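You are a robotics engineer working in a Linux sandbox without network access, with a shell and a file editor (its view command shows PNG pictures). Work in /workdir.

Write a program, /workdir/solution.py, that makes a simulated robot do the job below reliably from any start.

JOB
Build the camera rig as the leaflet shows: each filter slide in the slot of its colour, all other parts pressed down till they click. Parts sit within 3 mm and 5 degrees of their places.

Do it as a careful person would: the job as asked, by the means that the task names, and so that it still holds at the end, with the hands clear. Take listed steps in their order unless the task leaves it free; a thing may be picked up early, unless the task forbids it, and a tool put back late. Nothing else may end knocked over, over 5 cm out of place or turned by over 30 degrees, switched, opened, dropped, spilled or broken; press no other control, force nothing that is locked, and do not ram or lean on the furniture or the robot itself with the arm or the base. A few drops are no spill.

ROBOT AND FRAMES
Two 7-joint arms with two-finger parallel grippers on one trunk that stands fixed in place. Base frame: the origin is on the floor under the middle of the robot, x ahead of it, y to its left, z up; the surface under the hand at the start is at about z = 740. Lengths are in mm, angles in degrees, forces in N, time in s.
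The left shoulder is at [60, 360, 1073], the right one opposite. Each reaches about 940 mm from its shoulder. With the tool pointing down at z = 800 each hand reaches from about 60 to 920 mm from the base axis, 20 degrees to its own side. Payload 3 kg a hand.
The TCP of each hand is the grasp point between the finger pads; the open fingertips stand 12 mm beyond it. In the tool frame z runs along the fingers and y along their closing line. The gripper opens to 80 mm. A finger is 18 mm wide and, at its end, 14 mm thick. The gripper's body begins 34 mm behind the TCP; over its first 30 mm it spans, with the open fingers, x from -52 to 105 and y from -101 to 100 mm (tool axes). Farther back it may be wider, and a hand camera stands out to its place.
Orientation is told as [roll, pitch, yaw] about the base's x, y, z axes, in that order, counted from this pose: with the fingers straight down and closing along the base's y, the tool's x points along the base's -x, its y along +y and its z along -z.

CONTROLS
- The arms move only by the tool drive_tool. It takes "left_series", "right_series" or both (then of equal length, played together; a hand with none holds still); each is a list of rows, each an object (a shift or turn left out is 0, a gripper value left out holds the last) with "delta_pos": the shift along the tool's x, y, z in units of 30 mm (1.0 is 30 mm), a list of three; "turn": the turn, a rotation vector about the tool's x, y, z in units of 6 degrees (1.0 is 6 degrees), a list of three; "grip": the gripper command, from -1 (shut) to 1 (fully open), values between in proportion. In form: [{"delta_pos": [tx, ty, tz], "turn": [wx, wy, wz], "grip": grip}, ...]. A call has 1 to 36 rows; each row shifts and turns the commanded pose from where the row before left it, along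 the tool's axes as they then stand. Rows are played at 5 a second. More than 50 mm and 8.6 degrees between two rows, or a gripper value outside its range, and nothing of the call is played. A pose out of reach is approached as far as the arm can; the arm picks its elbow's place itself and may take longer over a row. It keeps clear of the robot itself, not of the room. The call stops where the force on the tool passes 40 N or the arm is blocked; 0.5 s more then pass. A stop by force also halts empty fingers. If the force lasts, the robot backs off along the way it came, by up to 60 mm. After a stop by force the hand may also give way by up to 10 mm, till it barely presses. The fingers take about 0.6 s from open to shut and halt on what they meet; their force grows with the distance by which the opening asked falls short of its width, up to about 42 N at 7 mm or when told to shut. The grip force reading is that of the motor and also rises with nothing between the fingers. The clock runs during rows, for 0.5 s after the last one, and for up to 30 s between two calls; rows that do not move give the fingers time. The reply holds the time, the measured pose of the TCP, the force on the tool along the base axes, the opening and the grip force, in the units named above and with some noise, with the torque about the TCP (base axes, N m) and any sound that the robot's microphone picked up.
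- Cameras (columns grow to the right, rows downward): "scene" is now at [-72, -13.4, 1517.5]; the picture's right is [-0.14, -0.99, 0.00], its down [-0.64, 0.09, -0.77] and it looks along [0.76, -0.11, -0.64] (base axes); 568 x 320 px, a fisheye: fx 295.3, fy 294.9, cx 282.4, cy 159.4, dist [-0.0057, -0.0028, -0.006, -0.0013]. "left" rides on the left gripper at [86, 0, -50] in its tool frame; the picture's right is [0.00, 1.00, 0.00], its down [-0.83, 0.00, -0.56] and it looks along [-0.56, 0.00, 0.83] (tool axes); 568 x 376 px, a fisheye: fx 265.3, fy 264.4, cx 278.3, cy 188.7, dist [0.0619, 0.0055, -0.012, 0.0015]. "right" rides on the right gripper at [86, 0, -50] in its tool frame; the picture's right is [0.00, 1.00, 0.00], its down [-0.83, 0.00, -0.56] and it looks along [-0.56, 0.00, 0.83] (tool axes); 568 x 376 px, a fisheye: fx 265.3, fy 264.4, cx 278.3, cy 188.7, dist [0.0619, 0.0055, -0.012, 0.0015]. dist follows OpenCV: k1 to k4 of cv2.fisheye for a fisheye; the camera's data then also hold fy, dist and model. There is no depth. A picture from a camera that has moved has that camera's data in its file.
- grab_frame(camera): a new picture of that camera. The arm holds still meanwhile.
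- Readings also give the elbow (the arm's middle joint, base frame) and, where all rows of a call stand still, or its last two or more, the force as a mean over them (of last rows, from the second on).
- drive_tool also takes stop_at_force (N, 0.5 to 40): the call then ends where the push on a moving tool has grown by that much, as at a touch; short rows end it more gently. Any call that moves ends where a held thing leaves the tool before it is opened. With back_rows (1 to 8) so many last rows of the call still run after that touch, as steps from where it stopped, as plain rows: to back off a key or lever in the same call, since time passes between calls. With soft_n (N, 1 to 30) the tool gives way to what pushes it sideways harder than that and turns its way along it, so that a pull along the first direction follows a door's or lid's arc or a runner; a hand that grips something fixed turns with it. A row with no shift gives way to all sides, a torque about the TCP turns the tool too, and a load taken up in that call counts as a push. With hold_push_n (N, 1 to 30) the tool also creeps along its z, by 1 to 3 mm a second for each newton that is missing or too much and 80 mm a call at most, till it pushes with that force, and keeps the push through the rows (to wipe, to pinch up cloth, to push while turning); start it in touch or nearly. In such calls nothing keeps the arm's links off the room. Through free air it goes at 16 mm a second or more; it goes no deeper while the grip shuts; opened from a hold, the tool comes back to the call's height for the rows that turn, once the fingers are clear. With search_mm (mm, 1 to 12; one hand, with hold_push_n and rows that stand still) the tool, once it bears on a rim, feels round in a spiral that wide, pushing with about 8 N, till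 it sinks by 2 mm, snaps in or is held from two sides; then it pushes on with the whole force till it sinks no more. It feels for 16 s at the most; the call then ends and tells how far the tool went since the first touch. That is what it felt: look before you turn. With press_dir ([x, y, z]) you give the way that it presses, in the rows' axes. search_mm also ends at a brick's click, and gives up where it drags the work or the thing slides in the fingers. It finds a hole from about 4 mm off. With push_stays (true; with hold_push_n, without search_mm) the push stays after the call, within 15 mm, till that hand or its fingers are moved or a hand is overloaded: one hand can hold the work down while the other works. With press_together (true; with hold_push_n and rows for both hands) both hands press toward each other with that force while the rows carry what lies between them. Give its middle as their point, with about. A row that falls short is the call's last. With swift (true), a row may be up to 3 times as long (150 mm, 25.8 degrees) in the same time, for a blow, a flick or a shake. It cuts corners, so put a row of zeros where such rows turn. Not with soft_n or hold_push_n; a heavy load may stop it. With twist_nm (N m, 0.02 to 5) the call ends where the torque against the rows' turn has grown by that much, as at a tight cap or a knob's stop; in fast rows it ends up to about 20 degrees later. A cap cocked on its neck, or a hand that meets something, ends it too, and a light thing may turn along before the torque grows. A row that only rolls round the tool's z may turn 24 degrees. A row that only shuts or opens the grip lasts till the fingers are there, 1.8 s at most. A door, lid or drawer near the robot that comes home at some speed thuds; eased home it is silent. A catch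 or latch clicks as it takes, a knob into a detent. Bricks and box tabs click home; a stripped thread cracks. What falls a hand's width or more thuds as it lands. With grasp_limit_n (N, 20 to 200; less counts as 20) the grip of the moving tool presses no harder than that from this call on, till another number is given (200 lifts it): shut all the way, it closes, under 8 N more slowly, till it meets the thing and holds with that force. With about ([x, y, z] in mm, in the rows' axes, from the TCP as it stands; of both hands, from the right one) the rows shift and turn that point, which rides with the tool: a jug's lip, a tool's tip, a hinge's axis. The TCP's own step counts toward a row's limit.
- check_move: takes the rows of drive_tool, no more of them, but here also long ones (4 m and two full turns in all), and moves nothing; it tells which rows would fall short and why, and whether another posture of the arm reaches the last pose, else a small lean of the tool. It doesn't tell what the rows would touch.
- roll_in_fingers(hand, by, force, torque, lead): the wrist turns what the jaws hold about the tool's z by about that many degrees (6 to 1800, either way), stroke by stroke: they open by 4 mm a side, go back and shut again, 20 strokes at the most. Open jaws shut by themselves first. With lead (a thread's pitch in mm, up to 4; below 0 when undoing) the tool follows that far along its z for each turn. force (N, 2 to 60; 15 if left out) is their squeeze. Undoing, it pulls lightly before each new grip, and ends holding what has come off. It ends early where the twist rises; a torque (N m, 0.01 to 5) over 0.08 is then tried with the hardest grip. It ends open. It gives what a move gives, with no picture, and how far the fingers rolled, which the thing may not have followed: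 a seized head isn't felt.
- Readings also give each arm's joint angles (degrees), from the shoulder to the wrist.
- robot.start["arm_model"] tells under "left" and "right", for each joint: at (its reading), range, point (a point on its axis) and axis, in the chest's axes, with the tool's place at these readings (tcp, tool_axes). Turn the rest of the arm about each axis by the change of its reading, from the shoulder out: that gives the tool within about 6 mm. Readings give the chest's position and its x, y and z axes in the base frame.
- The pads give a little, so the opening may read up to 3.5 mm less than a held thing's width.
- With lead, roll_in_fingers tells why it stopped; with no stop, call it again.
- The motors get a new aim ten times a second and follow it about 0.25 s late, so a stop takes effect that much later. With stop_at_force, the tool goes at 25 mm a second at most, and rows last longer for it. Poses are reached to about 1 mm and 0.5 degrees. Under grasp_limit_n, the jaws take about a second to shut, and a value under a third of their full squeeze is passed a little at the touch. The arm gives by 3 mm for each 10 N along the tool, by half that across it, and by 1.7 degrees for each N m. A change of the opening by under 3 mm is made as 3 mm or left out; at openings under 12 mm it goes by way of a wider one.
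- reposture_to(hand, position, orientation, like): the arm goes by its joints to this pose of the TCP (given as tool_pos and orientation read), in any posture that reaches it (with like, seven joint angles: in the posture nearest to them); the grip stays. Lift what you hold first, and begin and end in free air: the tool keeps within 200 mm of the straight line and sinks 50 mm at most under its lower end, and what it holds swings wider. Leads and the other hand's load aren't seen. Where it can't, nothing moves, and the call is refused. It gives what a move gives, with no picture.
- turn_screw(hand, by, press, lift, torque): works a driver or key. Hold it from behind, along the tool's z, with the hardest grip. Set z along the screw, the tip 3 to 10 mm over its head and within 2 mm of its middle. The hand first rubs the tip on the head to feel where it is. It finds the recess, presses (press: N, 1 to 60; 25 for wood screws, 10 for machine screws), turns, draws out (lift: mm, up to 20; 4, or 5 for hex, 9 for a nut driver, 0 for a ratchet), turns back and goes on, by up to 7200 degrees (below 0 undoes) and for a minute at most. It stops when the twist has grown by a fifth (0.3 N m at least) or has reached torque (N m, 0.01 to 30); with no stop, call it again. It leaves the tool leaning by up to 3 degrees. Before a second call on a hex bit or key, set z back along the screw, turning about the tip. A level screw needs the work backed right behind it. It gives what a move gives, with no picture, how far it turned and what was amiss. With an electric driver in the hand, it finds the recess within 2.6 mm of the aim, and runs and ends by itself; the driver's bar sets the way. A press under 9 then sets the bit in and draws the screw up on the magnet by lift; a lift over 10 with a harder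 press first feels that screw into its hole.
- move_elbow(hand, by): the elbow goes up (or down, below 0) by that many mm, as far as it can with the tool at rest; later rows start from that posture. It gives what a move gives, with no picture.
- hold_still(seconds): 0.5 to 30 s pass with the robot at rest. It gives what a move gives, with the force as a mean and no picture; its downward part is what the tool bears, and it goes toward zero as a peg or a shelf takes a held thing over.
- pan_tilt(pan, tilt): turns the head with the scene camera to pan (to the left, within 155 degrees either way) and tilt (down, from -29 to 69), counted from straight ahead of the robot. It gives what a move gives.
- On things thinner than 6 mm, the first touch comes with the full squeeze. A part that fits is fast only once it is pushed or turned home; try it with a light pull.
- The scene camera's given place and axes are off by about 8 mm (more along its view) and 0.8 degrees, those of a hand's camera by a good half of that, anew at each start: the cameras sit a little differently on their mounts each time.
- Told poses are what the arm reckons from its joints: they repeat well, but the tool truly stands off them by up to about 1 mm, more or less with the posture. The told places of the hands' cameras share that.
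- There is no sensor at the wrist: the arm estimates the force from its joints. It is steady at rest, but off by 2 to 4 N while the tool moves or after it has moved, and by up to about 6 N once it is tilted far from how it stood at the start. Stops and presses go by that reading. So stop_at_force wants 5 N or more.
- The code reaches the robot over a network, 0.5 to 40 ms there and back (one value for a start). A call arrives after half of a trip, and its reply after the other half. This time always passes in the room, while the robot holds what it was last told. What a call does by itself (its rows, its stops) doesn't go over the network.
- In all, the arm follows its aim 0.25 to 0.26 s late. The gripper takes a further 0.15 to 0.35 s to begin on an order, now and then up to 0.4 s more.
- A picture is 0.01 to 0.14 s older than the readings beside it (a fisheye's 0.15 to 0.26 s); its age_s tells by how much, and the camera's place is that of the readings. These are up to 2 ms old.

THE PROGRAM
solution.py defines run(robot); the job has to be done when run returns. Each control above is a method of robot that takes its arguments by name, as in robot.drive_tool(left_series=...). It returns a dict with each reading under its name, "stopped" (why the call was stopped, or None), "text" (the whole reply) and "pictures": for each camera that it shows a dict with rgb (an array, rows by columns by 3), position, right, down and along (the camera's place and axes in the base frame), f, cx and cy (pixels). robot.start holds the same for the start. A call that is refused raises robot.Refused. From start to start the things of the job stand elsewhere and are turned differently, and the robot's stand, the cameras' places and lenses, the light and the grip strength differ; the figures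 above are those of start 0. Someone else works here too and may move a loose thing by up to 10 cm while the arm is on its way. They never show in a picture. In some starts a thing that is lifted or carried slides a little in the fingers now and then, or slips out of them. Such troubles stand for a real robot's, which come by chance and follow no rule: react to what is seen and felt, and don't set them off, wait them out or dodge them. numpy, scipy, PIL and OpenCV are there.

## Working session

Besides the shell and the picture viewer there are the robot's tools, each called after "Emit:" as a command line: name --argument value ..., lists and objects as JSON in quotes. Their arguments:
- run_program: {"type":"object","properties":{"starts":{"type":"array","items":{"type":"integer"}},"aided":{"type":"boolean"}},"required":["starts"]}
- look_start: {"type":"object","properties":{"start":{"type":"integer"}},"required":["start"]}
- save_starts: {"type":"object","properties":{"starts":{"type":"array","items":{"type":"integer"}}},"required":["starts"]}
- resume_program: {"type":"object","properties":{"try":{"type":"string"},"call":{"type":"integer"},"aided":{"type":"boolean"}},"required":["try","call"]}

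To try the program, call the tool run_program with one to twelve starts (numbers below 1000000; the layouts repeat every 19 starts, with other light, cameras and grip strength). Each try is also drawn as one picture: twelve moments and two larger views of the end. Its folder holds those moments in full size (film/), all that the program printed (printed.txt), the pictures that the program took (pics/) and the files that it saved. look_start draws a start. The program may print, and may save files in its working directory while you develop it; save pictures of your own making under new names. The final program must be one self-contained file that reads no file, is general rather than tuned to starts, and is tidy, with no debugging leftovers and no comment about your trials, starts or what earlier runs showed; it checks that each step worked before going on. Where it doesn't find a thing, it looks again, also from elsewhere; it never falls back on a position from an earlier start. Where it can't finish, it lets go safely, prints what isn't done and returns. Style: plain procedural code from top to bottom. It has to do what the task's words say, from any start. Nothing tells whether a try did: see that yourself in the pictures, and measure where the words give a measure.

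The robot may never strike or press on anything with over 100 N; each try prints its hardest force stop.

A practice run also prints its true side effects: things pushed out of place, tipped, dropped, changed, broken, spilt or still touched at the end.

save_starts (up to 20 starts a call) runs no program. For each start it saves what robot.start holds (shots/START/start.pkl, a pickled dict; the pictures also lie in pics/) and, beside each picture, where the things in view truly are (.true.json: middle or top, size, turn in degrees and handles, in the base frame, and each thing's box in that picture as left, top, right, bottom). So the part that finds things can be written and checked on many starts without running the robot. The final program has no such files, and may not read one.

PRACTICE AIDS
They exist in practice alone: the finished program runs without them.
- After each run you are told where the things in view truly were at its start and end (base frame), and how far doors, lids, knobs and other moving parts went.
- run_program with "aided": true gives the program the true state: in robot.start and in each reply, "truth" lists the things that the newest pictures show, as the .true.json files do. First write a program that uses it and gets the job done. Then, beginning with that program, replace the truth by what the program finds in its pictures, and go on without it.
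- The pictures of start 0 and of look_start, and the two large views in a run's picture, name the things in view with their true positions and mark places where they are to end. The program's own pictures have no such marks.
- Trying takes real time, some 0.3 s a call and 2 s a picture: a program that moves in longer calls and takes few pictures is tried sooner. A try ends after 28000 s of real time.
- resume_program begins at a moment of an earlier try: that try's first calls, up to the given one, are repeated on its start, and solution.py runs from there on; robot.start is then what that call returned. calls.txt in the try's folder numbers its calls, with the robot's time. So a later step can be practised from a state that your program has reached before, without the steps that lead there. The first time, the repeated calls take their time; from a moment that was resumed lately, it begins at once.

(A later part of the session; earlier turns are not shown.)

```bash
cd /workdir; for s in 22 25 28 29 31 33; do echo == $s; grep -n -A14 ">> locate blue slide" runs/017_start$s/log.txt | cut -c1-220 | tail -16; done
```

```text
== 22
211:   #343 t451 >> locate blue slide
212-   #351 POSTURE [ 13.2  -2.8 -14.5 142.8  -5.5  34.   20.5] [  3.8  -2.8  -5.  142.7  -4.8  34.3  20.1]
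213-   #353 POSTURE [ -5.1  -2.8  -1.1 142.7  13.3  34.3 -59.4] [-15.1  -2.8   9.  142.7  14.2  34.2 -60. ]
214-   #355 find blue slide True 1 places [ 567.6 -380.2  794.4] err [-0.4  0.8  0.4] tilt 0
215-   route blue slide 16 cost 6.9 right [ 0.  0. 92.] o49 c2.1 -> right [ 0.  0. 92.] o49 c4.9 tilt 0
216-   #355 t469 >> pick_up blue slide
217-   #358 t474 right drive_tool {} grip pos [ 568.6 -379.9  927.1] F [ 0.4 -0.9  2.3] T [-3.  7. 26.] w 49.0 g 0 | 
218-   #360 track r blue slide 0.75/0.88 d [-0.2  0.1 -0.6] [ 0.2 -0.1 -0.2] err [-0.6  0.9 -0.2] tilt 0
219-   #362 track r blue slide 0.78/0.73 d [-0.1  0.1 -0.2] [ 0.1 -0.   0.1] err [-0.7  1.  -0.3] tilt 0
220-   #363 t480 right drive_tool {'stop_at_force': 10}  pos [ 567.6 -380.2  835.6] F [ 0.2  0.4 -0.4] T [-7.  2. 17.] w 49.0 g 0 | 
221-   #364 t481 right drive_tool {} grip pos [ 567.7 -380.3  835.6] F [ 0.4  0.3 -0.6] T [-7.  2. 18.] w 27.4 g 40 | 
222-   #367 track r blue slide 0.69/0.69 d [-0.  -0.1  0. ] [-0.2 -0.2  0. ] err [-0.4  0.9 -0.3] tilt 0
223-   route blue slide 1 NONE
224-   #367 t484 >> put_down blue slide
225-there is no place to put the blue slide down; trying again
== 25
334:   #472 t608 >> locate blue slide
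335-   #484 find blue slide True 1 places [ 654.7 -316.4  795.3] err [-0.3 -0.4  1.3] tilt 0
336-   route blue slide 15 cost 5.6 right [ 0.  0. 92.] o49 c2.1 -> right [ 0.  0. 92.] o49 c3.5 tilt 0
337-   #484 t627 >> pick_up blue slide
338-   #486 t631 right drive_tool {} grip pos [ 654.5 -316.4  928.5] F [0.9 0.1 0.1] T [-7. 15.  1.] w 48.8 g 0 | 
339-   #488 track r blue slide 0.77/0.77 d [ 0.3  0.5 -0.1] [ 0.   0.  -0.3] err [-0.   0.1  1.2] tilt 0
340-   #490 track r blue slide 0.70/0.71 d [-0.2  0.3 -0.1] [ 0.1  0.  -0. ] err [-0.3  0.3  1.2] tilt 0
341-   #491 t636 right drive_tool {'stop_at_force': 10}  pos [ 654.6 -315.8  837.6] F [-0.7  0.3  0. ] T [-10.  -3.  -6.] w 48.8 g 0 | 
342-   #492 t637 right drive_tool {} grip pos [ 654.8 -316.7  837.7] F [-0.9  0.  -0.6] T [-5. -4. -4.] w 27.3 g 32 | 
343-   #495 track r blue slide 0.63/0.64 d [-0.2 -0.5  0.5] [-0.2  0.   0.1] err [-0.6  0.3  2.3] tilt 0
344-   route blue slide 1 NONE
345-   #495 t640 >> put_down blue slide
346-there is no place to put the blue slide down; trying again
347-   route blue slide 1 NONE
348-   #495 t640 >> put_down blue slide
== 28
169:   #334 t484 >> locate blue slide
170-   #345 find blue slide True 1 places [ 765.4 -371.6  793.6] err [-0.6 -0.6 -0.4] tilt 0
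171-   route blue slide 12 cost 5.7 right [ 0.  0. 92.] o49 c2.5 -> right [ 0.  0. 92.] o49 c3.3 tilt 0
172-   #345 t500 >> pick_up blue slide
173-   #348 t505 right drive_tool {} grip pos [ 766.4 -371.7  926.7] F [ 0.  -0.1 -0.1] T [21.  4.  7.] w 48.6 g 0 | 
174-   #350 track r blue slide 0.75/0.77 d [ 0.  -0.3 -0.1] [ 0.1 -0.   0.1] err [-0.6 -0.9 -0.6] tilt 0
175-   #352 track r blue slide 0.73/0.75 d [-0.3  0.5  0.1] [ 0.1 -0.1 -0. ] err [-0.8 -0.3 -0.5] tilt 0
176-   #353 t510 right drive_tool {'stop_at_force': 10}  pos [ 765.6 -371.1  835.5] F [-1.5  1.  -0.2] T [ -1. -18.   1.] w 48.6 g 0 | 
177-   #354 t512 right drive_tool {} grip pos [ 765.3 -371.1  835.9] F [ 0.2  1.5 -0.3] T [-18.   6.   0.] w 27.4 g 33 | 
178-   #357 track r blue slide 0.57/0.57 d [0.3 0.1 0.6] [ 0.  -0.3 -0. ] err [ 0.3 -0.3  0.4] tilt 0
179-   route blue slide 1 NONE
180-   #357 t515 >> put_down blue slide
181-there is no place to put the blue slide down; trying again
182-   route blue slide 1 NONE
183-   #357 t515 >> put_down blue slide
== 29
482:   #687 t882 >> locate blue slide
483-   #699 find blue slide True 1 places [ 618.3 -549.3  794.6] err [0.3 0.7 0.6] tilt 0
484-   route blue slide 16 cost 5.2 right [ 0.  0. 92.] o49 c2.0 -> right [ 0.  0. 92.] o49 c3.2 tilt 0
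485-   #699 t901 >> pick_up blue slide
486-   #701 t905 right drive_tool {} grip pos [ 618.6 -548.7  927.7] F [ 0.3  0.8 -0.1] T [-3. -2. -3.] w 48.9 g 0 | 
487-   #703 track r blue slide 0.75/0.87 d [-0.5  0.1 -0.2] [ 0.4 -0.3 -0.1] err [-0.2  0.8  0.4] tilt 0
488-   #705 track r blue slide 0.79/0.75 d [-0.2  0.1  0.1] [ 0.1 -0.  -0. ] err [-0.4  0.9  0.5] tilt 0
489-   #706 t911 right drive_tool {'stop_at_force': 10}  pos [ 617.8 -549.5  836.7] F [-1.9  1.  -0.9] T [-11. -11.   3.] w 48.9 g 0 | 
490-   #707 t912 right drive_tool {} grip pos [ 617.9 -549.5  836.7] F [ 0.1  0.9 -1.9] T [-12.  17.   2.] w 27.6 g 32 | 
491-   #710 track r blue slide 0.67/0.67 d [-0.3 -0.   0.2] [-0.3  0.   0. ] err [-0.4  1.3  0.6] tilt 0
492-   route blue slide 1 NONE
493-   #710 t915 >> put_down blue slide
494-there is no place to put the blue slide down; trying again
495-   route blue slide 1 NONE
496-   #710 t915 >> put_down blue slide
== 31
304:   #496 t637 >> locate blue slide
305-   #507 find blue slide True 1 places [ 548.9 -392.1  794.1] err [-1.1 -0.1  0.1] tilt 0
306-   route blue slide 16 cost 5.2 right [ 0.  0. 92.] o49 c2.0 -> right [ 0.  0. 92.] o49 c3.2 tilt 0
307-   #507 t652 >> pick_up blue slide
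308-   #509 t656 right drive_tool {} grip pos [ 549.6 -391.2  926.8] F [-0.2  0.4  2. ] T [-15. -12.  16.] w 48.8 g 0 | stops so far: 4, the hardest at 40 N
309-   #511 track r blue slide 0.86/0.87 d [-0.3  0.3  0. ] [ 0.1 -0.  -0.3] err [-1.4  0.2  0.1] tilt 0
310-   #513 track r blue slide 0.78/0.81 d [ 0.3 -0.1  0.2] [ 0.1 -0.  -0.1] err [-1.2  0.1  0.3] tilt 0
311-   #514 t661 right drive_tool {'stop_at_force': 10}  pos [ 550.2 -391.7  837. ] F [-1.2  0.5  1.7] T [-20. -22.  38.] w 48.8 g 0 | stops so far: 4, the hardest at 40 N
312-   #515 t663 right drive_tool {} grip pos [ 550.1 -391.8  837.1] F [-1.4  0.6  1.9] T [-22. -21.  37.] w 27.7 g 30 | stops so far: 4, the hardest at 40 N
313-   #518 track r blue slide 0.66/0.66 d [0.7 0.4 0.8] [ 0.4 -0.2  0. ] err [-0.6  0.2  0.4] tilt 0
314-   route blue slide 1 NONE
315-   #518 t666 >> put_down blue slide
316-there is no place to put the blue slide down; trying again
317-   route blue slide 1 NONE
318-   #518 t666 >> put_down blue slide
== 33
305:   #460 t618 >> locate blue slide
306-   #472 find blue slide True 1 places [ 600.1 -391.4  794.3] err [ 0.1 -0.4  0.3] tilt 0
307-   route blue slide 18 cost 5.2 right [ 0.  0. 92.] o49 c1.9 -> right [ 0.  0. 92.] o49 c3.3 tilt 0
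308-   #472 t635 >> pick_up blue slide
309-   #474 t638 right drive_tool {} grip pos [ 600.7 -391.5  927. ] F [0.4 0.  1.3] T [ 1.  6. -4.] w 48.6 g 0 | 
310-   #476 track r blue slide 0.72/0.73 d [ 0.4  0.1 -0.2] [ 0.1 -0.  -0.1] err [ 0.5 -0.4  0.1] tilt 0
311-   #478 track r blue slide 0.67/0.68 d [ 0.1  0.1 -0.1] [ 0.1 -0.1 -0.1] err [ 0.5 -0.2  0.1] tilt 0
312-   #479 t644 right drive_tool {'stop_at_force': 10}  pos [ 600.5 -391.7  836.6] F [ 1.2 -0.3 -0.9] T [17. 36. 11.] w 48.6 g 0 | 
313-   #480 t645 right drive_tool {} grip pos [ 600.5 -391.7  836.7] F [ 1.2 -0.3 -0.5] T [21. 38. 20.] w 27.5 g 32 | 
314-   #483 track r blue slide 0.62/0.63 d [ 0.2 -0.3  0.6] [-0.1 -0.1  0.1] err [0.1 0.4 0.4] tilt 0
315-   route blue slide 1 NONE
316-   #483 t648 >> put_down blue slide
317-there is no place to put the blue slide down; trying again
318-   route blue slide 1 NONE
319-   #483 t648 >> put_down blue slide
```

```bash
cd /workdir && cut -c1-220 runs/017_start19/log.txt | head -90
```

```text
   #31 find stand True 24 places [557.7  -1.8 764.2] err [ 3.7 -3.8  0.2] tilt 0
   #31 find leaflet True 22 places [889.9 -72.7 784.2] err [-72.1 -33.7 -88.8] tilt 0
   #51 POSTURE [  0.3   3.2  35.8 132.2  -3.4  35.2   2.6] [ -8.2   3.6  44.2 132.2  -4.2  35.3   3. ]
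   calib stand err [ 0.3 -0.1  1.1] tilt 0 [ 0.1 -1.8  5.4  0.1  0.4 -0.4] [ 3.3  2.1 -2.3  0.1  0.1 -0.6]
   #57 find blue slide True 19 places [ 609.5 -445.5  793.3] err [-0.5 -0.5 -0.7] tilt 0
   #57 find orange slide True 17 places [ 614.9 -491.8  794.2] err [-0.1  1.2  0.2] tilt 0
   #57 find camera True 15 places [470.  251.1 768. ] err [0.  1.1 0. ] tilt 90
   #57 find matte box True 12 places [ 828.5 -399.7  767.4] err [ 0.5 -0.7  0.4] tilt 90
   #57 find monitor True 7 places [ 679.6 -269.   751. ] err [ 0.6 -1.   0. ] tilt 94
   #57 find handle True 5 places [ 781.2 -117.   757. ] err [ 0.2 -1.   1. ] tilt 90
   #57 find battery True 3 places [689.  311.9 757.9] err [-0.  -0.1 -0.1] tilt 90
   #57 t77 >> locate camera
   #65 find camera True 1 places [470.1 250.7 768.6] err [0.1 0.7 0.6] tilt 90
   route camera 14 cost 11.3 left [66.  0. 39.] o74 c3.4 -> right [-15.   0.  58.] o78 c1.8 tilt 15
   #65 t117 >> pick_up camera
   #68 t124 left drive_tool {} grip pos [429.9 260.6 858.4] F [ 1.4 -0.5 -1.2] T [10. 10.  1.] w 74.0 g 0 | 
   #70 track l camera 0.68/0.68 d [0.3 0.  0.3] [-0.   0.1  0.1] err [0.4 0.7 1. ] tilt 90
   #72 track l camera 0.54/0.55 d [-0.2  0.2  0.3] [0.  0.1 0.1] err [0.2 0.9 1.3] tilt 90
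   #73 t129 left drive_tool {'stop_at_force': 10}  pos [430.3 261.2 769.3] F [ 1.5 -0.4  0.3] T [ 0. 16. -2.] w 74.0 g 0 | 
   #74 t131 left drive_tool {} grip pos [430.4 261.1 769.4] F [ 1.3 -0.5  0.4] T [-12.  13.  -4.] w 51.7 g 28 | 
   #77 track l camera 0.46/0.52 d [ 0.1  0.5 -0.9] [ 0.2  1.1 -0. ] err [1.  0.  7.5] tilt 91
   route camera 1 cost 7.8 left [66.  0. 39.] o74 c0.0 -> right [-15.   0.  58.] o78 c1.8 tilt 15
   #77 t134 >> hand_over camera
   #83 track l camera 0.02/0.36 d [-4.5 -0.7  0.3] [ 0.3 -2.1  1.5] err [-13.8  11.4  17.5] tilt 56
   #86 t148 right drive_tool {} grip pos [ 587.7   65.4 1009.8] F [-2.9  0.4  0.5] T [-21. -13. -31.] w 80.1 g 0 | 
   #88 track r camera 0.04/0.08 d [0. 0. 0.] [0. 0. 0.] err [-13.7  11.5  17.7] tilt 56
the camera is not where it was; trying again
   route camera 1 cost 7.6 left [70. -3. 39.] o74 c0.0 -> right [-15.   0.  58.] o78 c1.6 tilt 0
   #89 t150 >> hand_over camera
   #96 track l camera 0.35/0.00 d [-0.1 -0.3 -0.2] [ 0.  -0.2  0.1] err [-9.3 14.5 17.5] tilt 51
   #98 t163 right drive_tool {} grip pos [ 491.3 -281.2  961.3] F [-2.1  0.6  0. ] T [-23. -15. -10.] w 80.1 g 0 | 
   #100 track r camera 0.07/0.09 d [0. 0. 0.] [0. 0. 0.] err [-9.3 14.5 17.2] tilt 51
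the camera is not where it was; trying again
   route camera 1 cost 7.6 left [71. -3. 39.] o74 c0.0 -> right [-15.   0.  58.] o78 c1.6 tilt 0
   #101 t166 >> hand_over camera
   #107 track l camera 0.33/0.00 d [-0.  -0.2 -0.1] [ 0.  -0.2  0.1] err [-15.6  10.8  15.3] tilt 54
   #111 t181 right drive_tool {} grip pos [ 486.2 -292.3  941.8] F [-2.3  2.6  0.4] T [-55.  -6. -27.] w 80.1 g 0 | 
   #113 track r camera 0.07/0.08 d [0. 0. 0.] [0. 0. 0.] err [-14.6  10.8  15.3] tilt 54
the camera is not where it was; trying again
   route camera 1 cost 7.7 left [71. -3. 38.] o74 c0.0 -> right [-15.   0.  58.] o78 c1.7 tilt 0
   #114 t183 >> hand_over camera
   #121 track l camera 0.40/0.45 d [-0.3  0.2  0.1] [-0.2  0.3 -0.4] err [-7.7 14.4 18.8] tilt 52
   #123 t196 right drive_tool {} grip pos [ 434.7 -241.3  986.7] F [-1.2  1.6  0.1] T [-23. -15.  -3.] w 80.1 g 0 | 
   #125 track r camera 0.06/0.08 d [0. 0. 0.] [0. 0. 0.] err [-7.7 14.5 18.8] tilt 52
the camera is not where it was; trying again
   route camera 1 cost 7.5 left [71. -2. 39.] o74 c0.0 -> right [-15.   0.  58.] o78 c1.6 tilt 0
   #126 t198 >> hand_over camera
   #131 track l camera 0.38/0.41 d [0.1 0.1 0. ] [ 0. -0.  0.] err [-13.8  10.   18.2] tilt 56
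   #134 t211 right drive_tool {} grip pos [633.8  66.3 941.3] F [0.  2.1 0.7] T [-36.  -6.   2.] w 80.1 g 0 | 
   #136 track r camera 0.06/0.08 d [0. 0. 0.] [0. 0. 0.] err [-13.7  10.3  18.1] tilt 55
the camera is not where it was; trying again
   route camera 1 cost 7.5 left [71. -2. 39.] o74 c0.0 -> right [-15.   0.  58.] o78 c1.6 tilt 0
   #137 t213 >> hand_over camera
   #140 t219 LOST in reposture_to [array([ 734.5,  255.5, 1000.8]), array([ 429.3, -468.1, 1120.7])] []
the camera has left the fingers; trying again
   #140 t219 >> locate camera
   #145 t227 left drive_tool {} grip pos [ 518.5  400.  1098.6] F [1.5 0.3 0.2] T [-1. 14.  1.] w 79.6 g 0 | 
   #154 MOVED leaflet [962.0, -39.0, 873.0] -88.0 0 -> [974.0, -44.0, 873.0] -91.0 0
   #173 find camera True 4 places [793.7 185.1 768.5] err [ 0.7 -0.9  0.5] tilt 90
   #182 find camera True 1 places [793.6 185.1 769. ] err [ 0.6 -0.9  1. ] tilt 90
   route camera 2 cost 13.3 left [66.  0. 39.] o74 c5.4 -> right [-15.   0.  58.] o78 c1.8 tilt 15
   #182 t276 >> pick_up camera
   #187 t287 left drive_tool {} grip pos [834.7 188.9 858.8] F [ 1.4 -0.5 -0.4] T [ 7.  5. -1.] w 73.6 g 0 | 
   #189 track l camera 0.63/0.65 d [-0.7  0.  -0. ] [ 0.1 -0.4  0. ] err [-0.1 -0.9  0.9] tilt 90
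   #191 track l camera 0.56/0.57 d [0.6 0.  0.5] [ 0.1 -0.1 -0.1] err [ 0.5 -0.8  1.4] tilt 90
   #192 t292 left drive_tool {'stop_at_force': 10}  pos [834.5 188.6 770.2] F [-0.7  1.1  0.4] T [-3. -6.  9.] w 73.6 g 0 | 
   #193 t293 left drive_tool {} grip pos [834.3 188.4 770. ] F [-0.3  1.2 -0.9] T [-22.   4.   6.] w 51.7 g 28 | 
   #196 track l camera 0.68/0.73 d [-0.4 -0.8 -0.7] [-0.   0.1 -0.1] err [ 0.3 -1.1  0.3] tilt 90
   route camera 1 cost 7.8 left [66.  1. 39.] o74 c0.0 -> right [-15.   0.  58.] o78 c1.7 tilt 15
   #196 t296 >> hand_over camera
   #202 track l camera 0.02/0.27 d [-4.9  1.1  3. ] [ 0.  -0.2  0.2] err [-12.9  13.9  17.8] tilt 46
   #206 t313 right drive_tool {} grip pos [486.3  77.4 969.8] F [-1.7  1.8 -0.8] T [-20. -13. -25.] w 80.1 g 0 | 
   #208 track r camera 0.04/0.04 d [0. 0. 0.] [0. 0. 0.] err [-12.6  13.6  18.5] tilt 46
the camera is not where it was; trying again
   route camera 1 cost 7.5 left [71. -3. 38.] o74 c0.0 -> right [-15.   0.  58.] o78 c1.6 tilt 15
   #209 t315 >> hand_over camera
   #217 track l camera 0.26/0.29 d [0. 0. 0.] [0. 0. 0.] err [-12.8  10.3  22.4] tilt 58
   #217 track l camera 0.29/0.00 d [ 0.4 -1.1 -1.4] [ 1.  -1.3  1.3] err [-12.4   9.2  21. ] tilt 58
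   #221 t332 right drive_tool {} grip pos [ 596.9   64.8 1013.7] F [-1.8  1.7  0.3] T [-27.  -1. -25.] w 80.1 g 0 | 
   #223 track r camera 0.06/0.06 d [0. 0. 0.] [0. 0. 0.] err [-12.4   9.2  20.9] tilt 58
the camera is not where it was; trying again
   route camera 1 cost 7.5 left [71. -2. 38.] o74 c0.0 -> right [-15.   0.  58.] o78 c1.7 tilt 15
   #224 t334 >> hand_over camera
   #230 track l camera 0.28/0.32 d [ 0.1  0.1 -0.1] [ 0.1 -0.1  0.1] err [-16.6   8.7  18.2] tilt 53
   #234 t350 right drive_tool {} grip pos [ 614.2   59.9 1016.5] F [-0.5  1.6  1.5] T [-36.  -3. -21.] w 80.1 g 0 | 
   #236 track r camera 0.04/0.05 d [0. 0. 0.] [0. 0. 0.] err [-16.3   8.5  18.1] tilt 53
the camera is not where it was; trying again
   route camera 1 cost 7.5 left [71. -3. 38.] o74 c0.0 -> right [-15.   0.  58.] o78 c1.7 tilt 15
   #237 t352 >> hand_over camera
   #243 track l camera 0.31/0.35 d [-0.1 -0.1 -0.2] [-0.  -0.1  0.2] err [-14.7  15.1  15.5] tilt 50
```

```bash
cd /workdir && ls runs/017_start19 runs/017_start19/pics | head -40; for s in 19 21 22 23 24 25 27 28 29 31 32 33; do echo == $s; grep -h "route camera" runs/017_start$s/log.txt | head -2 | cut -c1-150; grep -h "LOST\|MOVED\|REFUSED" runs/017_start$s/log.txt | cut -c1-200 | head -20; done
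```

```text
runs/017_start19:
calls.txt
film
film.png
log.txt
pics
printed.txt
sheet0.jpg
sheet1.jpg
sheet2.jpg
sheet3.jpg
solution.py

runs/017_start19/pics:
000_left.json
000_left.png
000_right.json
000_right.png
000_scene.json
000_scene.png
004_left.json
004_left.png
009_left.json
009_left.png
013_left.json
013_left.png
018_left.json
018_left.png
024_right.json
024_right.png
029_right.json
029_right.png
032_right.json
032_right.png
037_right.json
037_right.png
043_right.json
043_right.png
048_right.json
048_right.png
== 19
   route camera 14 cost 11.3 left [66.  0. 39.] o74 c3.4 -> right [-15.   0.  58.] o78 c1.8 tilt 15
   route camera 1 cost 7.8 left [66.  0. 39.] o74 c0.0 -> right [-15.   0.  58.] o78 c1.8 tilt 15
   #140 t219 LOST in reposture_to [array([ 734.5,  255.5, 1000.8]), array([ 429.3, -468.1, 1120.7])] []
   #154 MOVED leaflet [962.0, -39.0, 873.0] -88.0 0 -> [974.0, -44.0, 873.0] -91.0 0
== 21
   route camera 17 cost 10.6 left [67.  3. 39.] o74 c3.0 -> right [-15.   0.  58.] o78 c1.6 tilt 15
   route camera 14 cost 10.7 left [67.  3. 39.] o74 c3.0 -> right [ 0.  0. 58.] o78 c1.2 tilt 15
   #188 t278 LOST in reposture_to [array([760.6, 127.6, 843.1]), array([ 430.2, -467.9, 1120.6])] []
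   #762 t999 LOST in reposture_to [array([ 477.6,  263.2, 1092. ]), array([399.5, -91.2, 937.5])] ['heard: thud']
== 22
   route camera 11 cost 10.7 left [67.  3. 39.] o74 c3.0 -> right [-15.   0.  58.] o78 c1.7 tilt 0
   route camera 1 cost 7.8 left [67.  3. 39.] o74 c0.0 -> right [-15.   0.  58.] o78 c1.7 tilt 15
== 23
   route camera 22 cost 10.3 left [66.  0. 39.] o74 c2.4 -> right [-15.   0.  58.] o78 c1.8 tilt 15
   route camera 22 cost 10.6 left [66.  0. 39.] o74 c2.4 -> right [-15.   0.  58.] o78 c1.8 tilt 0
   #78 t135 LOST in drive_tool [array([597.6, 136.3, 806. ]), array([ 429.9, -467.8, 1120.2])] []
   #130 t204 LOST in reposture_to [array([609.5, 135.1, 879. ]), array([ 430. , -467.8, 1118.5])] []
   #677 MOVED field monitor [882.0, -314.0, 751.0] -100.0 94 -> [763.0, -364.0, 751.0] -101.0 94
== 24
   route camera 16 cost 10.3 left [66.  0. 39.] o74 c2.3 -> right [-15.   0.  58.] o78 c1.7 tilt 0
   route camera 1 cost 8.1 left [65.  1. 39.] o74 c0.0 -> right [-15.   0.  58.] o78 c1.9 tilt 15
== 25
   route camera 4 cost 14.8 left [66.  0. 39.] o74 c3.7 -> right [-15.   0.  58.] o78 c4.6 tilt 0
   route camera 1 cost 11.2 left [67. -0. 40.] o74 c0.0 -> right [-15.   0.  58.] o78 c4.6 tilt 0
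== 27
   route camera 11 cost 11.2 left [67.  3. 39.] o74 c3.1 -> right [15.  0. 58.] o78 c1.5 tilt 15
   route camera 1 cost 8.5 left [68.  3. 39.] o74 c0.0 -> right [ 0.  0. 58.] o78 c1.7 tilt 15
== 28
   route camera 12 cost 10.7 left [66.  0. 39.] o74 c2.7 -> right [-15.   0.  58.] o78 c1.8 tilt 15
   route camera 1 cost 8.3 left [66. -1. 39.] o74 c0.0 -> right [-15.   0.  58.] o78 c1.7 tilt 0
   #119 REFUSED it found no way there; nothing moved left [  3.1  24.3  44.4 120.5  60.8   3.6  -6.9] -> [  4.6  33.9  55.9 108.6 105.4  -4.2  41.7] other [-54.7 -36.9  32.6 140.7  19.7  72.8 -33.8]
== 29
   route camera 6 cost 11.6 left [66.  0. 39.] o74 c3.7 -> right [-15.   0.  58.] o78 c1.8 tilt 15
   route camera 1 cost 7.7 left [67.  0. 39.] o74 c0.0 -> right [-15.   0.  58.] o78 c1.8 tilt 15
   #84 t145 LOST in reposture_to [array([827.5, 155.9, 869.2]), array([ 431. , -465.5, 1119.1])] []
   #213 REFUSED it found no way there; nothing moved left [-48.  -21.3  71.3 147.4  55.4 118.1  -8.4] -> [-43.7 -11.8 112.6 153.2  90.5 169.   15.4] other [ 25.6  23.7   2.3 115.2  14.   52.8  39.4]
== 31
   route camera 12 cost 10.7 left [67.  3. 39.] o74 c3.1 -> right [-15.   0.  58.] o78 c1.6 tilt 15
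   route camera 1 cost 7.6 left [67.  3. 39.] o74 c0.0 -> right [-15.   0.  58.] o78 c1.6 tilt 15
   #140 MOVED leaflet [843.0, 5.0, 873.0] -90.0 0 -> [866.0, 21.0, 873.0] -95.0 0
   #151 MOVED leaflet [866.0, 21.0, 873.0] -95.0 0 -> [879.0, 22.0, 873.0] -98.0 0
   #161 MOVED leaflet [879.0, 22.0, 873.0] -98.0 0 -> [882.0, 21.0, 873.0] -99.0 0
   #172 MOVED leaflet [882.0, 21.0, 873.0] -99.0 0 -> [887.0, 20.0, 873.0] -100.0 0
   #182 MOVED leaflet [889.0, 20.0, 873.0] -101.0 0 -> [896.0, 17.0, 873.0] -102.0 0
   #193 MOVED leaflet [896.0, 17.0, 873.0] -102.0 0 -> [900.0, 15.0, 873.0] -103.0 0
   #205 MOVED leaflet [900.0, 15.0, 873.0] -103.0 0 -> [904.0, 15.0, 873.0] -104.0 0
   #434 MOVED matte box [574.0, -293.0, 784.0] -109.0 0 -> [498.0, -304.0, 784.0] -110.0 0
== 32
   route camera 11 cost 11.2 left [67.  3. 39.] o74 c3.0 -> right [15.  0. 58.] o78 c1.6 tilt 15
   route camera 12 cost 11.0 left [66.  0. 39.] o74 c2.6 -> right [-15.   0.  58.] o78 c2.3 tilt 15
   #131 MOVED field monitor [869.0, -93.0, 751.0] -64.0 94 -> [804.0, -115.0, 751.0] -63.0 94
   #157 t281 LOST in reposture_to [array([631.4, 336.8, 870.7]), array([ 428.1, -471.4, 1119.6])] []
   #281 t438 LOST in drive_tool [array([666.3, 224.1, 817.9]), array([ 430. , -468. , 1120.2])] []
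   #410 t597 LOST in drive_tool [array([ 430.2,  467.9, 1120.1]), array([ 789.7, -267.5,  853.6])] []
   #538 t775 LOST in drive_tool [array([ 429.9,  467.4, 1120. ]), array([ 635.6, -263.6,  896.7])] []
== 33
   route camera 11 cost 11.7 left [67.  3. 39.] o74 c3.3 -> right [-15.   0.  58.] o78 c2.3 tilt 0
   route camera 1 cost 8.4 left [67.  3. 38.] o74 c0.0 -> right [15.  0. 58.] o78 c2.3 tilt 15
```

View /workdir/runs/017_start19/sheet0.jpg

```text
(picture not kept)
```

```bash
cd /workdir && for s in 21 22 23 24 25 27 28 29 31 32 33; do echo == $s; awk '/>> pick_up camera/{p=1} />> set_in camera/{p=0} p' runs/017_start$s/log.txt | grep -v "stop_at\|POSTURE\|w 7[0-9]\|w 80\|find\|route" | cut -c1-170 | sed 's/drive_tool {} //' | head -30; done
```

```text
== 21
   #69 t121 >> pick_up camera
   #73 track l camera 0.54/0.57 d [ 0.4  0.9 -0.4] [-0.  -0.1 -0.2] err [0.2 1.  0.8] tilt 90
   #75 track l camera 0.46/0.49 d [0.2 0.3 0.3] [-0.1 -0.1  0.3] err [0.5 1.3 1. ] tilt 90
   #77 t133 left grip pos [509.7 186.1 772.4] F [-0.6 -0.4  1. ] T [  6.  10. -12.] w 51.9 g 34 | 
   #80 track l camera 0.12/0.18 d [0. 0. 0.] [0. 0. 0.] err [-1.7 -0.2 15.5] tilt 86
   #80 track l camera 0.16/0.17 d [0. 0. 0.] [0. 0. 0.] err [-1.7 -0.2 15.5] tilt 86
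the camera cannot be made out in the fingers; trying again
   #80 t137 >> put_down camera
   #85 t146 left  pos [461.5 162.7 782.4] F [-0.7 -1.9  0.9] T [ 25. -33.  -7.] w 51.2 g 32 | 
   #86 t148 left  pos [461.7 162.5 780.6] F [ 0.9 -2.   1.9] T [ 18. -12.   1.] w 51.2 g 32 | 
   #87 t149 left  pos [461.6 162.6 779. ] F [ 0.2 -2.7  2.4] T [ 28. -12.  -9.] w 51.2 g 33 | 
   #88 t150 left  pos [461.8 162.2 777.4] F [-0.6 -2.9  1.2] T [ 39. -16. -16.] w 51.2 g 32 | 
   #89 t151 left  pos [461.9 162.1 777.2] F [-2.7 -1.   8. ] T [ 46. -30.  -9.] w 51.2 g 32 | 
   #92 t157 >> locate camera
   #100 t166 >> pick_up camera
   #106 track l camera 0.55/0.62 d [ 1.3 -1.6 -0.4] [-1.1 -0.3  0.1] err [ 0.4 -1.8  0.4] tilt 90
   #108 track l camera 0.57/0.59 d [0.2 0.3 0.8] [-0.   0.1  0.1] err [ 0.6 -1.5  1.1] tilt 90
   #110 t180 left grip pos [466.  165.9 771.8] F [ 0.7 -0.4  0.4] T [0. 9. 7.] w 51.7 g 34 | 
   #113 track l camera 0.14/0.18 d [0. 0. 0.] [0. 0. 0.] err [-0.8  0.1 14.7] tilt 90
   #113 track l camera 0.39/0.18 d [  6.1  -8.4 -11.1] [-14.5  -8.9   0.1] err [ 5.3 -8.3  3.6] tilt 90
   #113 t183 >> hand_over camera
   #119 track l camera 0.30/0.30 d [0.5 0.3 0. ] [-0.  0. -0.] err [6.2 7.9 3.8] tilt 37
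   #124 track r camera 0.40/0.54 d [-6.5 -8.5 -3.2] [-0.5  0.3  1.4] err [-0.1 -1.   0.4] tilt 37
   #126 track r camera 0.64/0.64 d [ 0.2 -1.1  0.2] [ 1.  -0.5 -0.5] err [ 0.4 -1.7  0.4] tilt 37
   #128 t204 right grip pos [379.7 -35.9 869.3] F [-1.5 -1.5  0.2] T [13. 20.  7.] w 56.1 g 34 | 
   #134 track r camera 0.62/0.63 d [ 0.2 -0.1 -0.4] [-0.7 -0.   0.5] err [ 0.1 -1.8  0. ] tilt 37
== 22
   #69 t118 >> pick_up camera
   #73 track l camera 0.75/0.77 d [-0.3 -0.  -0. ] [ 0.1 -0.1 -0. ] err [ 0.6  0.1 -0.5] tilt 90
   #75 track l camera 0.68/0.68 d [ 0.  -0.2  0.5] [ 0.1 -0.1  0. ] err [ 0.6 -0.1 -0.1] tilt 90
   #77 t130 left grip pos [548.7 349.8 770.8] F [-0.9 -0.3  0.4] T [23.  9. -9.] w 51.5 g 41 | 
   #80 track l camera 0.71/0.71 d [-0.2  0.3  0.2] [ 0.1 -0.1  0.1] err [ 0.  -0.5  0.6] tilt 90
   #80 t133 >> hand_over camera
   #85 track l camera 0.53/0.54 d [ 0.  -0.1  0.1] [-0.3 -0.4  0.1] err [ 0.4 -0.2  0.5] tilt 39
   #90 track r camera 0.57/0.58 d [ 0.5  0.2 -0. ] [ 0.9  0.1 -0.3] err [ 0.  -0.3  0.5] tilt 39
   #92 track r camera 0.66/0.67 d [ 0.2  0.2 -0. ] [-0.   0.5 -0.1] err [0.2 0.2 0.4] tilt 39
   #94 t154 right grip pos [486.6 133.5 858.7] F [-0.9 -0.8 -0.4] T [27. -5. 46.] w 56.0 g 40 | 
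   #101 track r camera 0.52/0.50 d [ 0.8  0.9 -1.5] [-1.   0.8  1.1] err [ 1.9  1.4 -0.4] tilt 39
== 23
   #69 t121 >> pick_up camera
   #73 track l camera 0.60/0.61 d [0.  0.2 0.4] [-0.  -0.1 -0.2] err [-0.4  1.4 -1. ] tilt 90
   #75 track l camera 0.37/0.37 d [-0.2 -0.2  0.4] [ 0. -0. -0.] err [-0.7  1.2 -0.7] tilt 90
   #77 t132 left grip pos [591.3 137.6 767.4] F [-1.8 -0.2  1.3] T [-9.  5. 11.] w 51.5 g 41 | 
   #78 t135 LOST in drive_tool [array([597.6, 136.3, 806. ]), array([ 429.9, -467.8, 1120.2])] []
the camera has left the fingers; trying again
   #78 t135 >> locate camera
   #118 t187 >> pick_up camera
   #122 track l camera 0.59/0.60 d [-0.2  0.3  0.3] [-0.1 -0.  -0.2] err [-0.4  1.  -1.5] tilt 90
   #124 track l camera 0.40/0.39 d [0.2 0.3 0.5] [-0.  -0.  -0.1] err [-0.2  1.2 -1. ] tilt 90
   #126 t198 left grip pos [602.6 138.5 766.6] F [0.4 0.2 1.7] T [-13.  23.  13.] w 51.5 g 41 | 
   #128 t201 left  pos [604.5 137.5 805.4] F [-2.4  0.6 10.6] T [ 3.  1. 33.] w 3.6 g 3 | stops so far: 1, the hardest at 40 N stopped in row 1 (left hand):
   #129 track l camera 0.10/0.15 d [0. 0. 0.] [0. 0. 0.] err [-0.4  0.4 38.4] tilt 90
   #129 track l camera 0.08/0.12 d [0. 0. 0.] [0. 0. 0.] err [-0.4  0.4 38.4] tilt 90
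the camera cannot be made out in the fingers; trying again
   #129 t201 >> put_down camera
   #130 t204 LOST in reposture_to [array([609.5, 135.1, 879. ]), array([ 430. , -467.8, 1118.5])] []
the camera has left the fingers; trying again
   #130 t204 >> locate camera
   #170 t256 >> pick_up camera
   #174 track l camera 0.58/0.59 d [-0.1  0.1  0.5] [-0.  -0.  -0.2] err [-0.1  1.2 -1.1] tilt 90
   #176 track l camera 0.43/0.42 d [0.2 0.1 0.2] [0.  0.  0.1] err [ 0.1  1.3 -0.9] tilt 90
   #178 t267 left grip pos [605.9 138.1 766.6] F [-2.   1.4  1.8] T [-7. -2. 24.] w 51.5 g 41 | stops so far: 1, the hardest at 40 N
   #181 track l camera 0.62/0.59 d [-0.2 -0.5 -0.9] [-0.1  0.3  0. ] err [-0.7  1.2 -2.3] tilt 90
   #181 t270 >> hand_over camera
   #186 track l camera 0.52/0.49 d [ 0.1 -0.3 -0.2] [-0.1 -0.   0.3] err [-0.2 -1.6  0.8] tilt 30
   #193 track r camera 0.53/0.53 d [1.1 1.6 0.3] [-0.7 -0.6  0.6] err [ 1.2 -0.2  1.2] tilt 30
   #195 track r camera 0.61/0.60 d [ 0.1 -0.2 -0.6] [-0.1 -0.1 -0. ] err [ 1.2 -0.3  0.6] tilt 30
   #197 t294 right grip pos [478.6  67.2 898.1] F [ 0.1 -2.9  0.7] T [ 85. -10.  38.] w 55.9 g 41 | stops so far: 1, the hardest at 40 N
   #204 track r camera 0.49/0.55 d [-0.4  0.3 -0.5] [ 0.9 -0.   1. ] err [ 0.   1.2 -0.3] tilt 30
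== 24
   #69 t120 >> pick_up camera
   #73 track l camera 0.61/0.62 d [ 1.1 -0.   0.3] [-0.1  0.2 -0.2] err [0.7 0.9 1.9] tilt 90
   #75 track l camera 0.48/0.47 d [0.4 0.4 0.1] [ 0.   0.1 -0.1] err [1.1 1.3 2.1] tilt 90
   #77 t132 left grip pos [587.4 258.9 770.3] F [ 1.4  0.1 -0.2] T [-14.  25. -11.] w 51.5 g 30 | 
   #80 track l camera 0.56/0.59 d [-0.  -0.1 -1.4] [-0.1  0.4  0. ] err [0.7 0.5 0.8] tilt 90
   #80 t135 >> hand_over camera
   #87 track l camera 0.48/0.50 d [-0.2  0.   0.2] [-0.  -0.2 -0.1] err [-0.   0.3  1.6] tilt 68
   #92 track r camera 0.65/0.58 d [ 1.5 -1.6 -0.7] [-0.1  0.6 -0.4] err [ 1.4 -1.3  0.8] tilt 68
   #94 track r camera 0.59/0.64 d [-0.1  1.  -0.9] [0.  0.6 0.3] err [ 1.4 -0.2 -0. ] tilt 68
   #96 t159 right grip pos [420.5 129.  894.7] F [ 2.  -4.6  2.2] T [ 24. -27.  33.] w 56.0 g 30 | 
   #103 track r camera 0.50/0.53 d [ 0.2 -1.8  0.8] [-0.3 -0.1  0.3] err [ 1.2 -1.8  0.9] tilt 68
== 25
   #68 t116 >> pick_up camera
   #74 track l camera 0.61/0.62 d [-0.2 -0.4  0.4] [ 0.1  0.  -0.2] err [ 0.4 -1.2  1.7] tilt 90
   #76 track l camera 0.48/0.49 d [-0.3  0.6  0.2] [ 0.1  0.  -0.1] err [ 0.1 -0.6  1.9] tilt 90
   #78 t132 left grip pos [739.6 186.4 769.6] F [-1.6  2.2  2. ] T [-38. -10.   4.] w 51.5 g 33 | 
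   #81 track l camera 0.46/0.48 d [-0.3 -0.2  0.2] [-0.8 -0.1 -0.3] err [ 0.4 -1.3  2.1] tilt 90
   #81 t135 >> hand_over camera
   #87 track l camera 0.50/0.57 d [ 0.2 -0.8 -0.9] [-0.3 -1.1  0.8] err [-1.1  0.6  1.3] tilt 48
   #92 track r camera 0.48/0.48 d [ 0.6 -2.6 -0.1] [-0.  -0.2  0.4] err [-0.1 -1.7  1.4] tilt 48
   #94 track r camera 0.53/0.53 d [ 0.1 -0.3  0.8] [ 0.  -0.2  0. ] err [-0.  -1.7  1.9] tilt 48
   #96 t154 right grip pos [600.   60.4 911.3] F [-1.9 -3.1  0.1] T [ 90. -25.  50.] w 56.2 g 32 | 
   #103 track r camera 0.56/0.56 d [ 0.1 -0.3 -0.9] [-0.  -0.3 -0.1] err [-0.6 -2.5  0.9] tilt 48
== 27
   #67 t118 >> pick_up camera
   #72 track l camera 0.74/0.76 d [ 0.1  0.  -0.2] [-0.1 -0.1  0.1] err [ 0.3 -1.  -0.4] tilt 90
   #74 track l camera 0.68/0.69 d [-0.4  0.2 -0.1] [-0.1 -0.1  0.1] err [-0.1 -0.8 -0.6] tilt 90
   #76 t131 left grip pos [529.3 299.7 770. ] F [0.1 0.3 0.4] T [-10. -25. -18.] w 51.7 g 30 | 
   #79 track l camera 0.70/0.75 d [ 0.6  0.3 -7. ] [-2.9 -7.8 -0.2] err [-0.2 -1.1  1.2] tilt 89
   #79 t134 >> hand_over camera
   #84 track l camera 0.62/0.65 d [ 0.5 -2.2 -3.5] [ 1.  -4.1  2.6] err [ 0.6 -0.7  0. ] tilt 54
   #90 track r camera 0.45/0.45 d [0.9 0.7 0.4] [ 0.3 -0.1  0.2] err [ 1.4 -0.   0.3] tilt 54
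   #92 track r camera 0.46/0.47 d [-0.9  1.4 -1.6] [ 0.9  0.1 -0.2] err [ 0.6  1.6 -1.4] tilt 54
   #94 t154 right grip pos [463.2  94.4 908.9] F [ 0.2 -0.8 -0.3] T [ 45. -25.  -1.] w 56.2 g 30 | 
   #99 track r camera 0.41/0.42 d [ 0.1 -2.   1.2] [-0.5  0.2  0.6] err [ 0.3 -0.7 -0.4] tilt 54
== 28
   #103 t173 >> pick_up camera
   #109 track l camera 0.74/0.75 d [ 0.2 -0.1  0.2] [0.2 0.  0. ] err [0.6 0.1 0. ] tilt 90
   #111 track l camera 0.61/0.61 d [-0.1  0.1  0.4] [ 0.1  0.  -0. ] err [0.4 0.1 0.4] tilt 90
   #113 t190 left grip pos [508.  275.9 768. ] F [ 1.4 -3.7  2. ] T [39.  7. -6.] w 51.7 g 33 | 
   #116 track l camera 0.53/0.54 d [0.4 0.1 0.6] [-1.  0.  0.] err [1.1 0.2 1.3] tilt 90
   #116 t193 >> hand_over camera
   #119 REFUSED it found no way there; nothing moved left [  3.1  24.3  44.4 120.5  60.8   3.6  -6.9] -> [  4.6  33.9  55.9 108.6 105.4  -4.2  41.7] other [-54.7 -36.9  3
   #124 track l camera 0.51/0.57 d [ 0.  -0.3 -1.4] [-0.2 -1.1 -0.5] err [0.5 0.2 0.4] tilt 48
   #131 track r camera 0.51/0.51 d [-0.3 -0.2  0.4] [ 0.4 -0.3  0.8] err [0.  0.  0.9] tilt 48
   #133 track r camera 0.43/0.43 d [ 0.1 -0.6  0.1] [-0.  -0.2  0.1] err [ 0.2 -0.4  1. ] tilt 48
   #135 t220 right grip pos [438.3 -95.4 847.6] F [-4.8 -0.8 -0.7] T [-44. -45. -37.] w 55.9 g 33 | 
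   #141 track r camera 0.47/0.49 d [ 0.5  0.3 -0.8] [0.1 0.1 0.4] err [ 0.6 -0.8  0.2] tilt 48
== 29
   #171 t267 >> pick_up camera
   #178 track l camera 0.63/0.66 d [-1.  -0.4  0.2] [ 0.1 -0.3  0. ] err [-0.1 -1.1  0.5] tilt 90
   #180 track l camera 0.58/0.60 d [ 0.5 -0.6  0.9] [ 0.1 -0.2 -0.1] err [ 0.4 -1.7  1.4] tilt 90
   #182 t285 left grip pos [764.1 176.8 769.2] F [-1.6  0.   0.7] T [ 40. -13.  -4.] w 51.7 g 31 | 
   #185 track l camera 0.67/0.69 d [-0.4  0.1 -1.4] [ 0.  -0.7 -0. ] err [-0.3 -1.7 -0.2] tilt 90
   #185 t288 >> hand_over camera
   #190 track l camera 0.64/0.70 d [-0.2 -0.5 -0. ] [-0.1  0.4  0.2] err [-0.4 -1.6  0.9] tilt 45
   #196 track r camera 0.50/0.50 d [ 0.3  0.4 -0.3] [ 0.3 -0.2 -0.7] err [-0.3 -1.3  0.6] tilt 45
   #198 track r camera 0.52/0.52 d [-0.2 -0.1 -0.3] [ 0.4 -0.  -0.1] err [-0.4 -1.2  0.3] tilt 45
   #200 t309 right grip pos [561.8 100.2 886.1] F [-2.2 -0.6 -2.8] T [ 57. -19.  36.] w 56.2 g 30 | 
   #207 track r camera 0.50/0.53 d [-0.2 -0.4 -0.8] [ 0.4 -0.   1. ] err [-0.3 -1.2  0.3] tilt 45
== 31
   #69 t119 >> pick_up camera
   #73 track l camera 0.80/0.80 d [0.9 0.4 0. ] [-0.   0.  -0.1] err [1.1 0.7 0.3] tilt 90
   #75 track l camera 0.69/0.70 d [-0.1  0.3  0.3] [-0.1  0.   0. ] err [1.  1.  0.7] tilt 90
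   #77 t132 left grip pos [604.8 198.2 771.7] F [-0.1 -0.1  0.3] T [ 7. -8. 24.] w 51.9 g 30 | 
   #80 track l camera 0.69/0.69 d [-0.   0.2  0.3] [-0.2  0.1 -0.2] err [1.6 0.8 1. ] tilt 90
   #80 t135 >> hand_over camera
   #86 track l camera 0.57/0.58 d [ 0.2 -0.2  0. ] [-0.4 -0.2  0.2] err [ 0.1 -0.4  1.4] tilt 48
   #92 track r camera 0.69/0.69 d [-1.1 -2.  -1.2] [ 0.7  0.1 -0.2] err [-0.9 -2.6  0.2] tilt 48
   #94 track r camera 0.59/0.59 d [ 0.3  0.2 -0.2] [-0.   0.3  0.2] err [-0.5 -1.6 -0.1] tilt 48
   #96 t156 right grip pos [604.8  52.5 904.6] F [-1.  -0.6 -0.5] T [-19. -27. -30.] w 56.2 g 30 | 
   #101 track r camera 0.52/0.54 d [-0.3  0.  -0.6] [0.2 0.3 0.5] err [-1.4 -1.5 -0.4] tilt 47
== 32
   #145 t263 >> pick_up camera
   #149 track l camera 0.77/0.77 d [ 0.7  0.3 -0.2] [ 0.1 -0.1  0.1] err [0.8 0.2 0.6] tilt 90
   #151 track l camera 0.67/0.68 d [ 0.2  0.1 -0.1] [ 0.1 -0.1 -0. ] err [1.1 0.3 0.5] tilt 90
   #153 t274 left grip pos [589.4 458.4 771.8] F [ 0.2  2.1 -1.4] T [-45. -25.  21.] w 51.8 g 36 | 
   #156 track l camera 0.16/0.20 d [0. 0. 0.] [0. 0. 0.] err [-0.2  0.2 11.6] tilt 94
   #156 track l camera 0.18/0.21 d [0. 0. 0.] [0. 0. 0.] err [-0.2  0.2 11.6] tilt 94
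the camera cannot be made out in the fingers; trying again
   #156 t278 >> put_down camera
   #157 t281 LOST in reposture_to [array([631.4, 336.8, 870.7]), array([ 428.1, -471.4, 1119.6])] []
the camera has left the fingers; trying again
   #157 t281 >> locate camera
   #197 t334 >> pick_up camera
   #202 track l camera 0.75/0.75 d [ 0.4 -0.   0.1] [-0.  -0.1 -0.1] err [ 0.6 -0.7  0.2] tilt 90
   #204 track l camera 0.66/0.67 d [ 0.6 -0.   0. ] [ 0.  -0.1  0.1] err [ 1.2 -0.7  0.3] tilt 90
   #206 t346 left grip pos [627.5 418.9 770.7] F [ 0.2  1.3 -1.4] T [-15. -12.   2.] w 51.5 g 36 | 
   #209 track l camera 0.74/0.74 d [-0.1 -0.2  0.3] [-0.1 -0.  -0.2] err [ 0.9 -1.   0.5] tilt 90
   #209 t349 >> hand_over camera
   #214 track l camera 0.58/0.58 d [ 0.1 -0.2 -0.1] [-0.  -0.1  0.3] err [1.3 1.3 1.6] tilt 23
   #220 track r camera 0.53/0.51 d [-1.  -1.  -0.5] [ 0.2  0.1 -0.1] err [0.3 0.4 1.1] tilt 23
   #222 track r camera 0.47/0.47 d [-0.  -0.3  0.2] [ 0.4 -0.1 -0.1] err [0.4 0.3 1.3] tilt 23
   #224 t368 right grip pos [514.4  67.6 953.3] F [-1.8  0.7  1.6] T [-37. -13.   9.] w 55.8 g 36 | 
   #230 track r camera 0.48/0.48 d [ 0.  -0.1  0.5] [-0.3  0.3 -0.3] err [0.2 0.1 1.7] tilt 23
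== 33
   #69 t123 >> pick_up camera
   #73 track l camera 0.77/0.78 d [0.3 0.7 0.3] [ 0. -0. -0.] err [ 1.6 -0.2  0.7] tilt 90
   #75 track l camera 0.69/0.69 d [0.4 0.3 0. ] [ 0.   0.1 -0. ] err [2.  0.1 0.8] tilt 90
   #77 t135 left grip pos [684.  504.  771.4] F [ 0.   0.5 -2.4] T [-28.  -9.  -9.] w 51.6 g 32 | 
   #80 track l camera 0.65/0.69 d [ 0.2 -0.  -2.9] [ 4.1 -0.2 -0.1] err [1.2 0.2 1.6] tilt 91
   #80 t138 >> hand_over camera
   #85 track l camera 0.74/0.74 d [ 0.5 -0.7 -0.6] [ 1.2 -0.4  0.8] err [1.1 0.3 0.9] tilt 51
   #91 track r camera 0.39/0.39 d [-0.6 -0.5 -0.1] [0.  0.2 0. ] err [ 0.5 -0.3  0.9] tilt 51
   #93 track r camera 0.40/0.41 d [ 0.3 -0.2  0. ] [ 0.6  0.8 -0.1] err [ 0.8 -0.5  0.9] tilt 51
   #95 t160 right grip pos [486.  -55.1 930.4] F [ 0.8 -0.1 -1.1] T [11. 19. 27.] w 56.2 g 32 | 
   #101 track r camera 0.33/0.33 d [-0.1  0.3  0.3] [ 0.3 -0.6 -0.8] err [1.4 0.1 1.7] tilt 51
```

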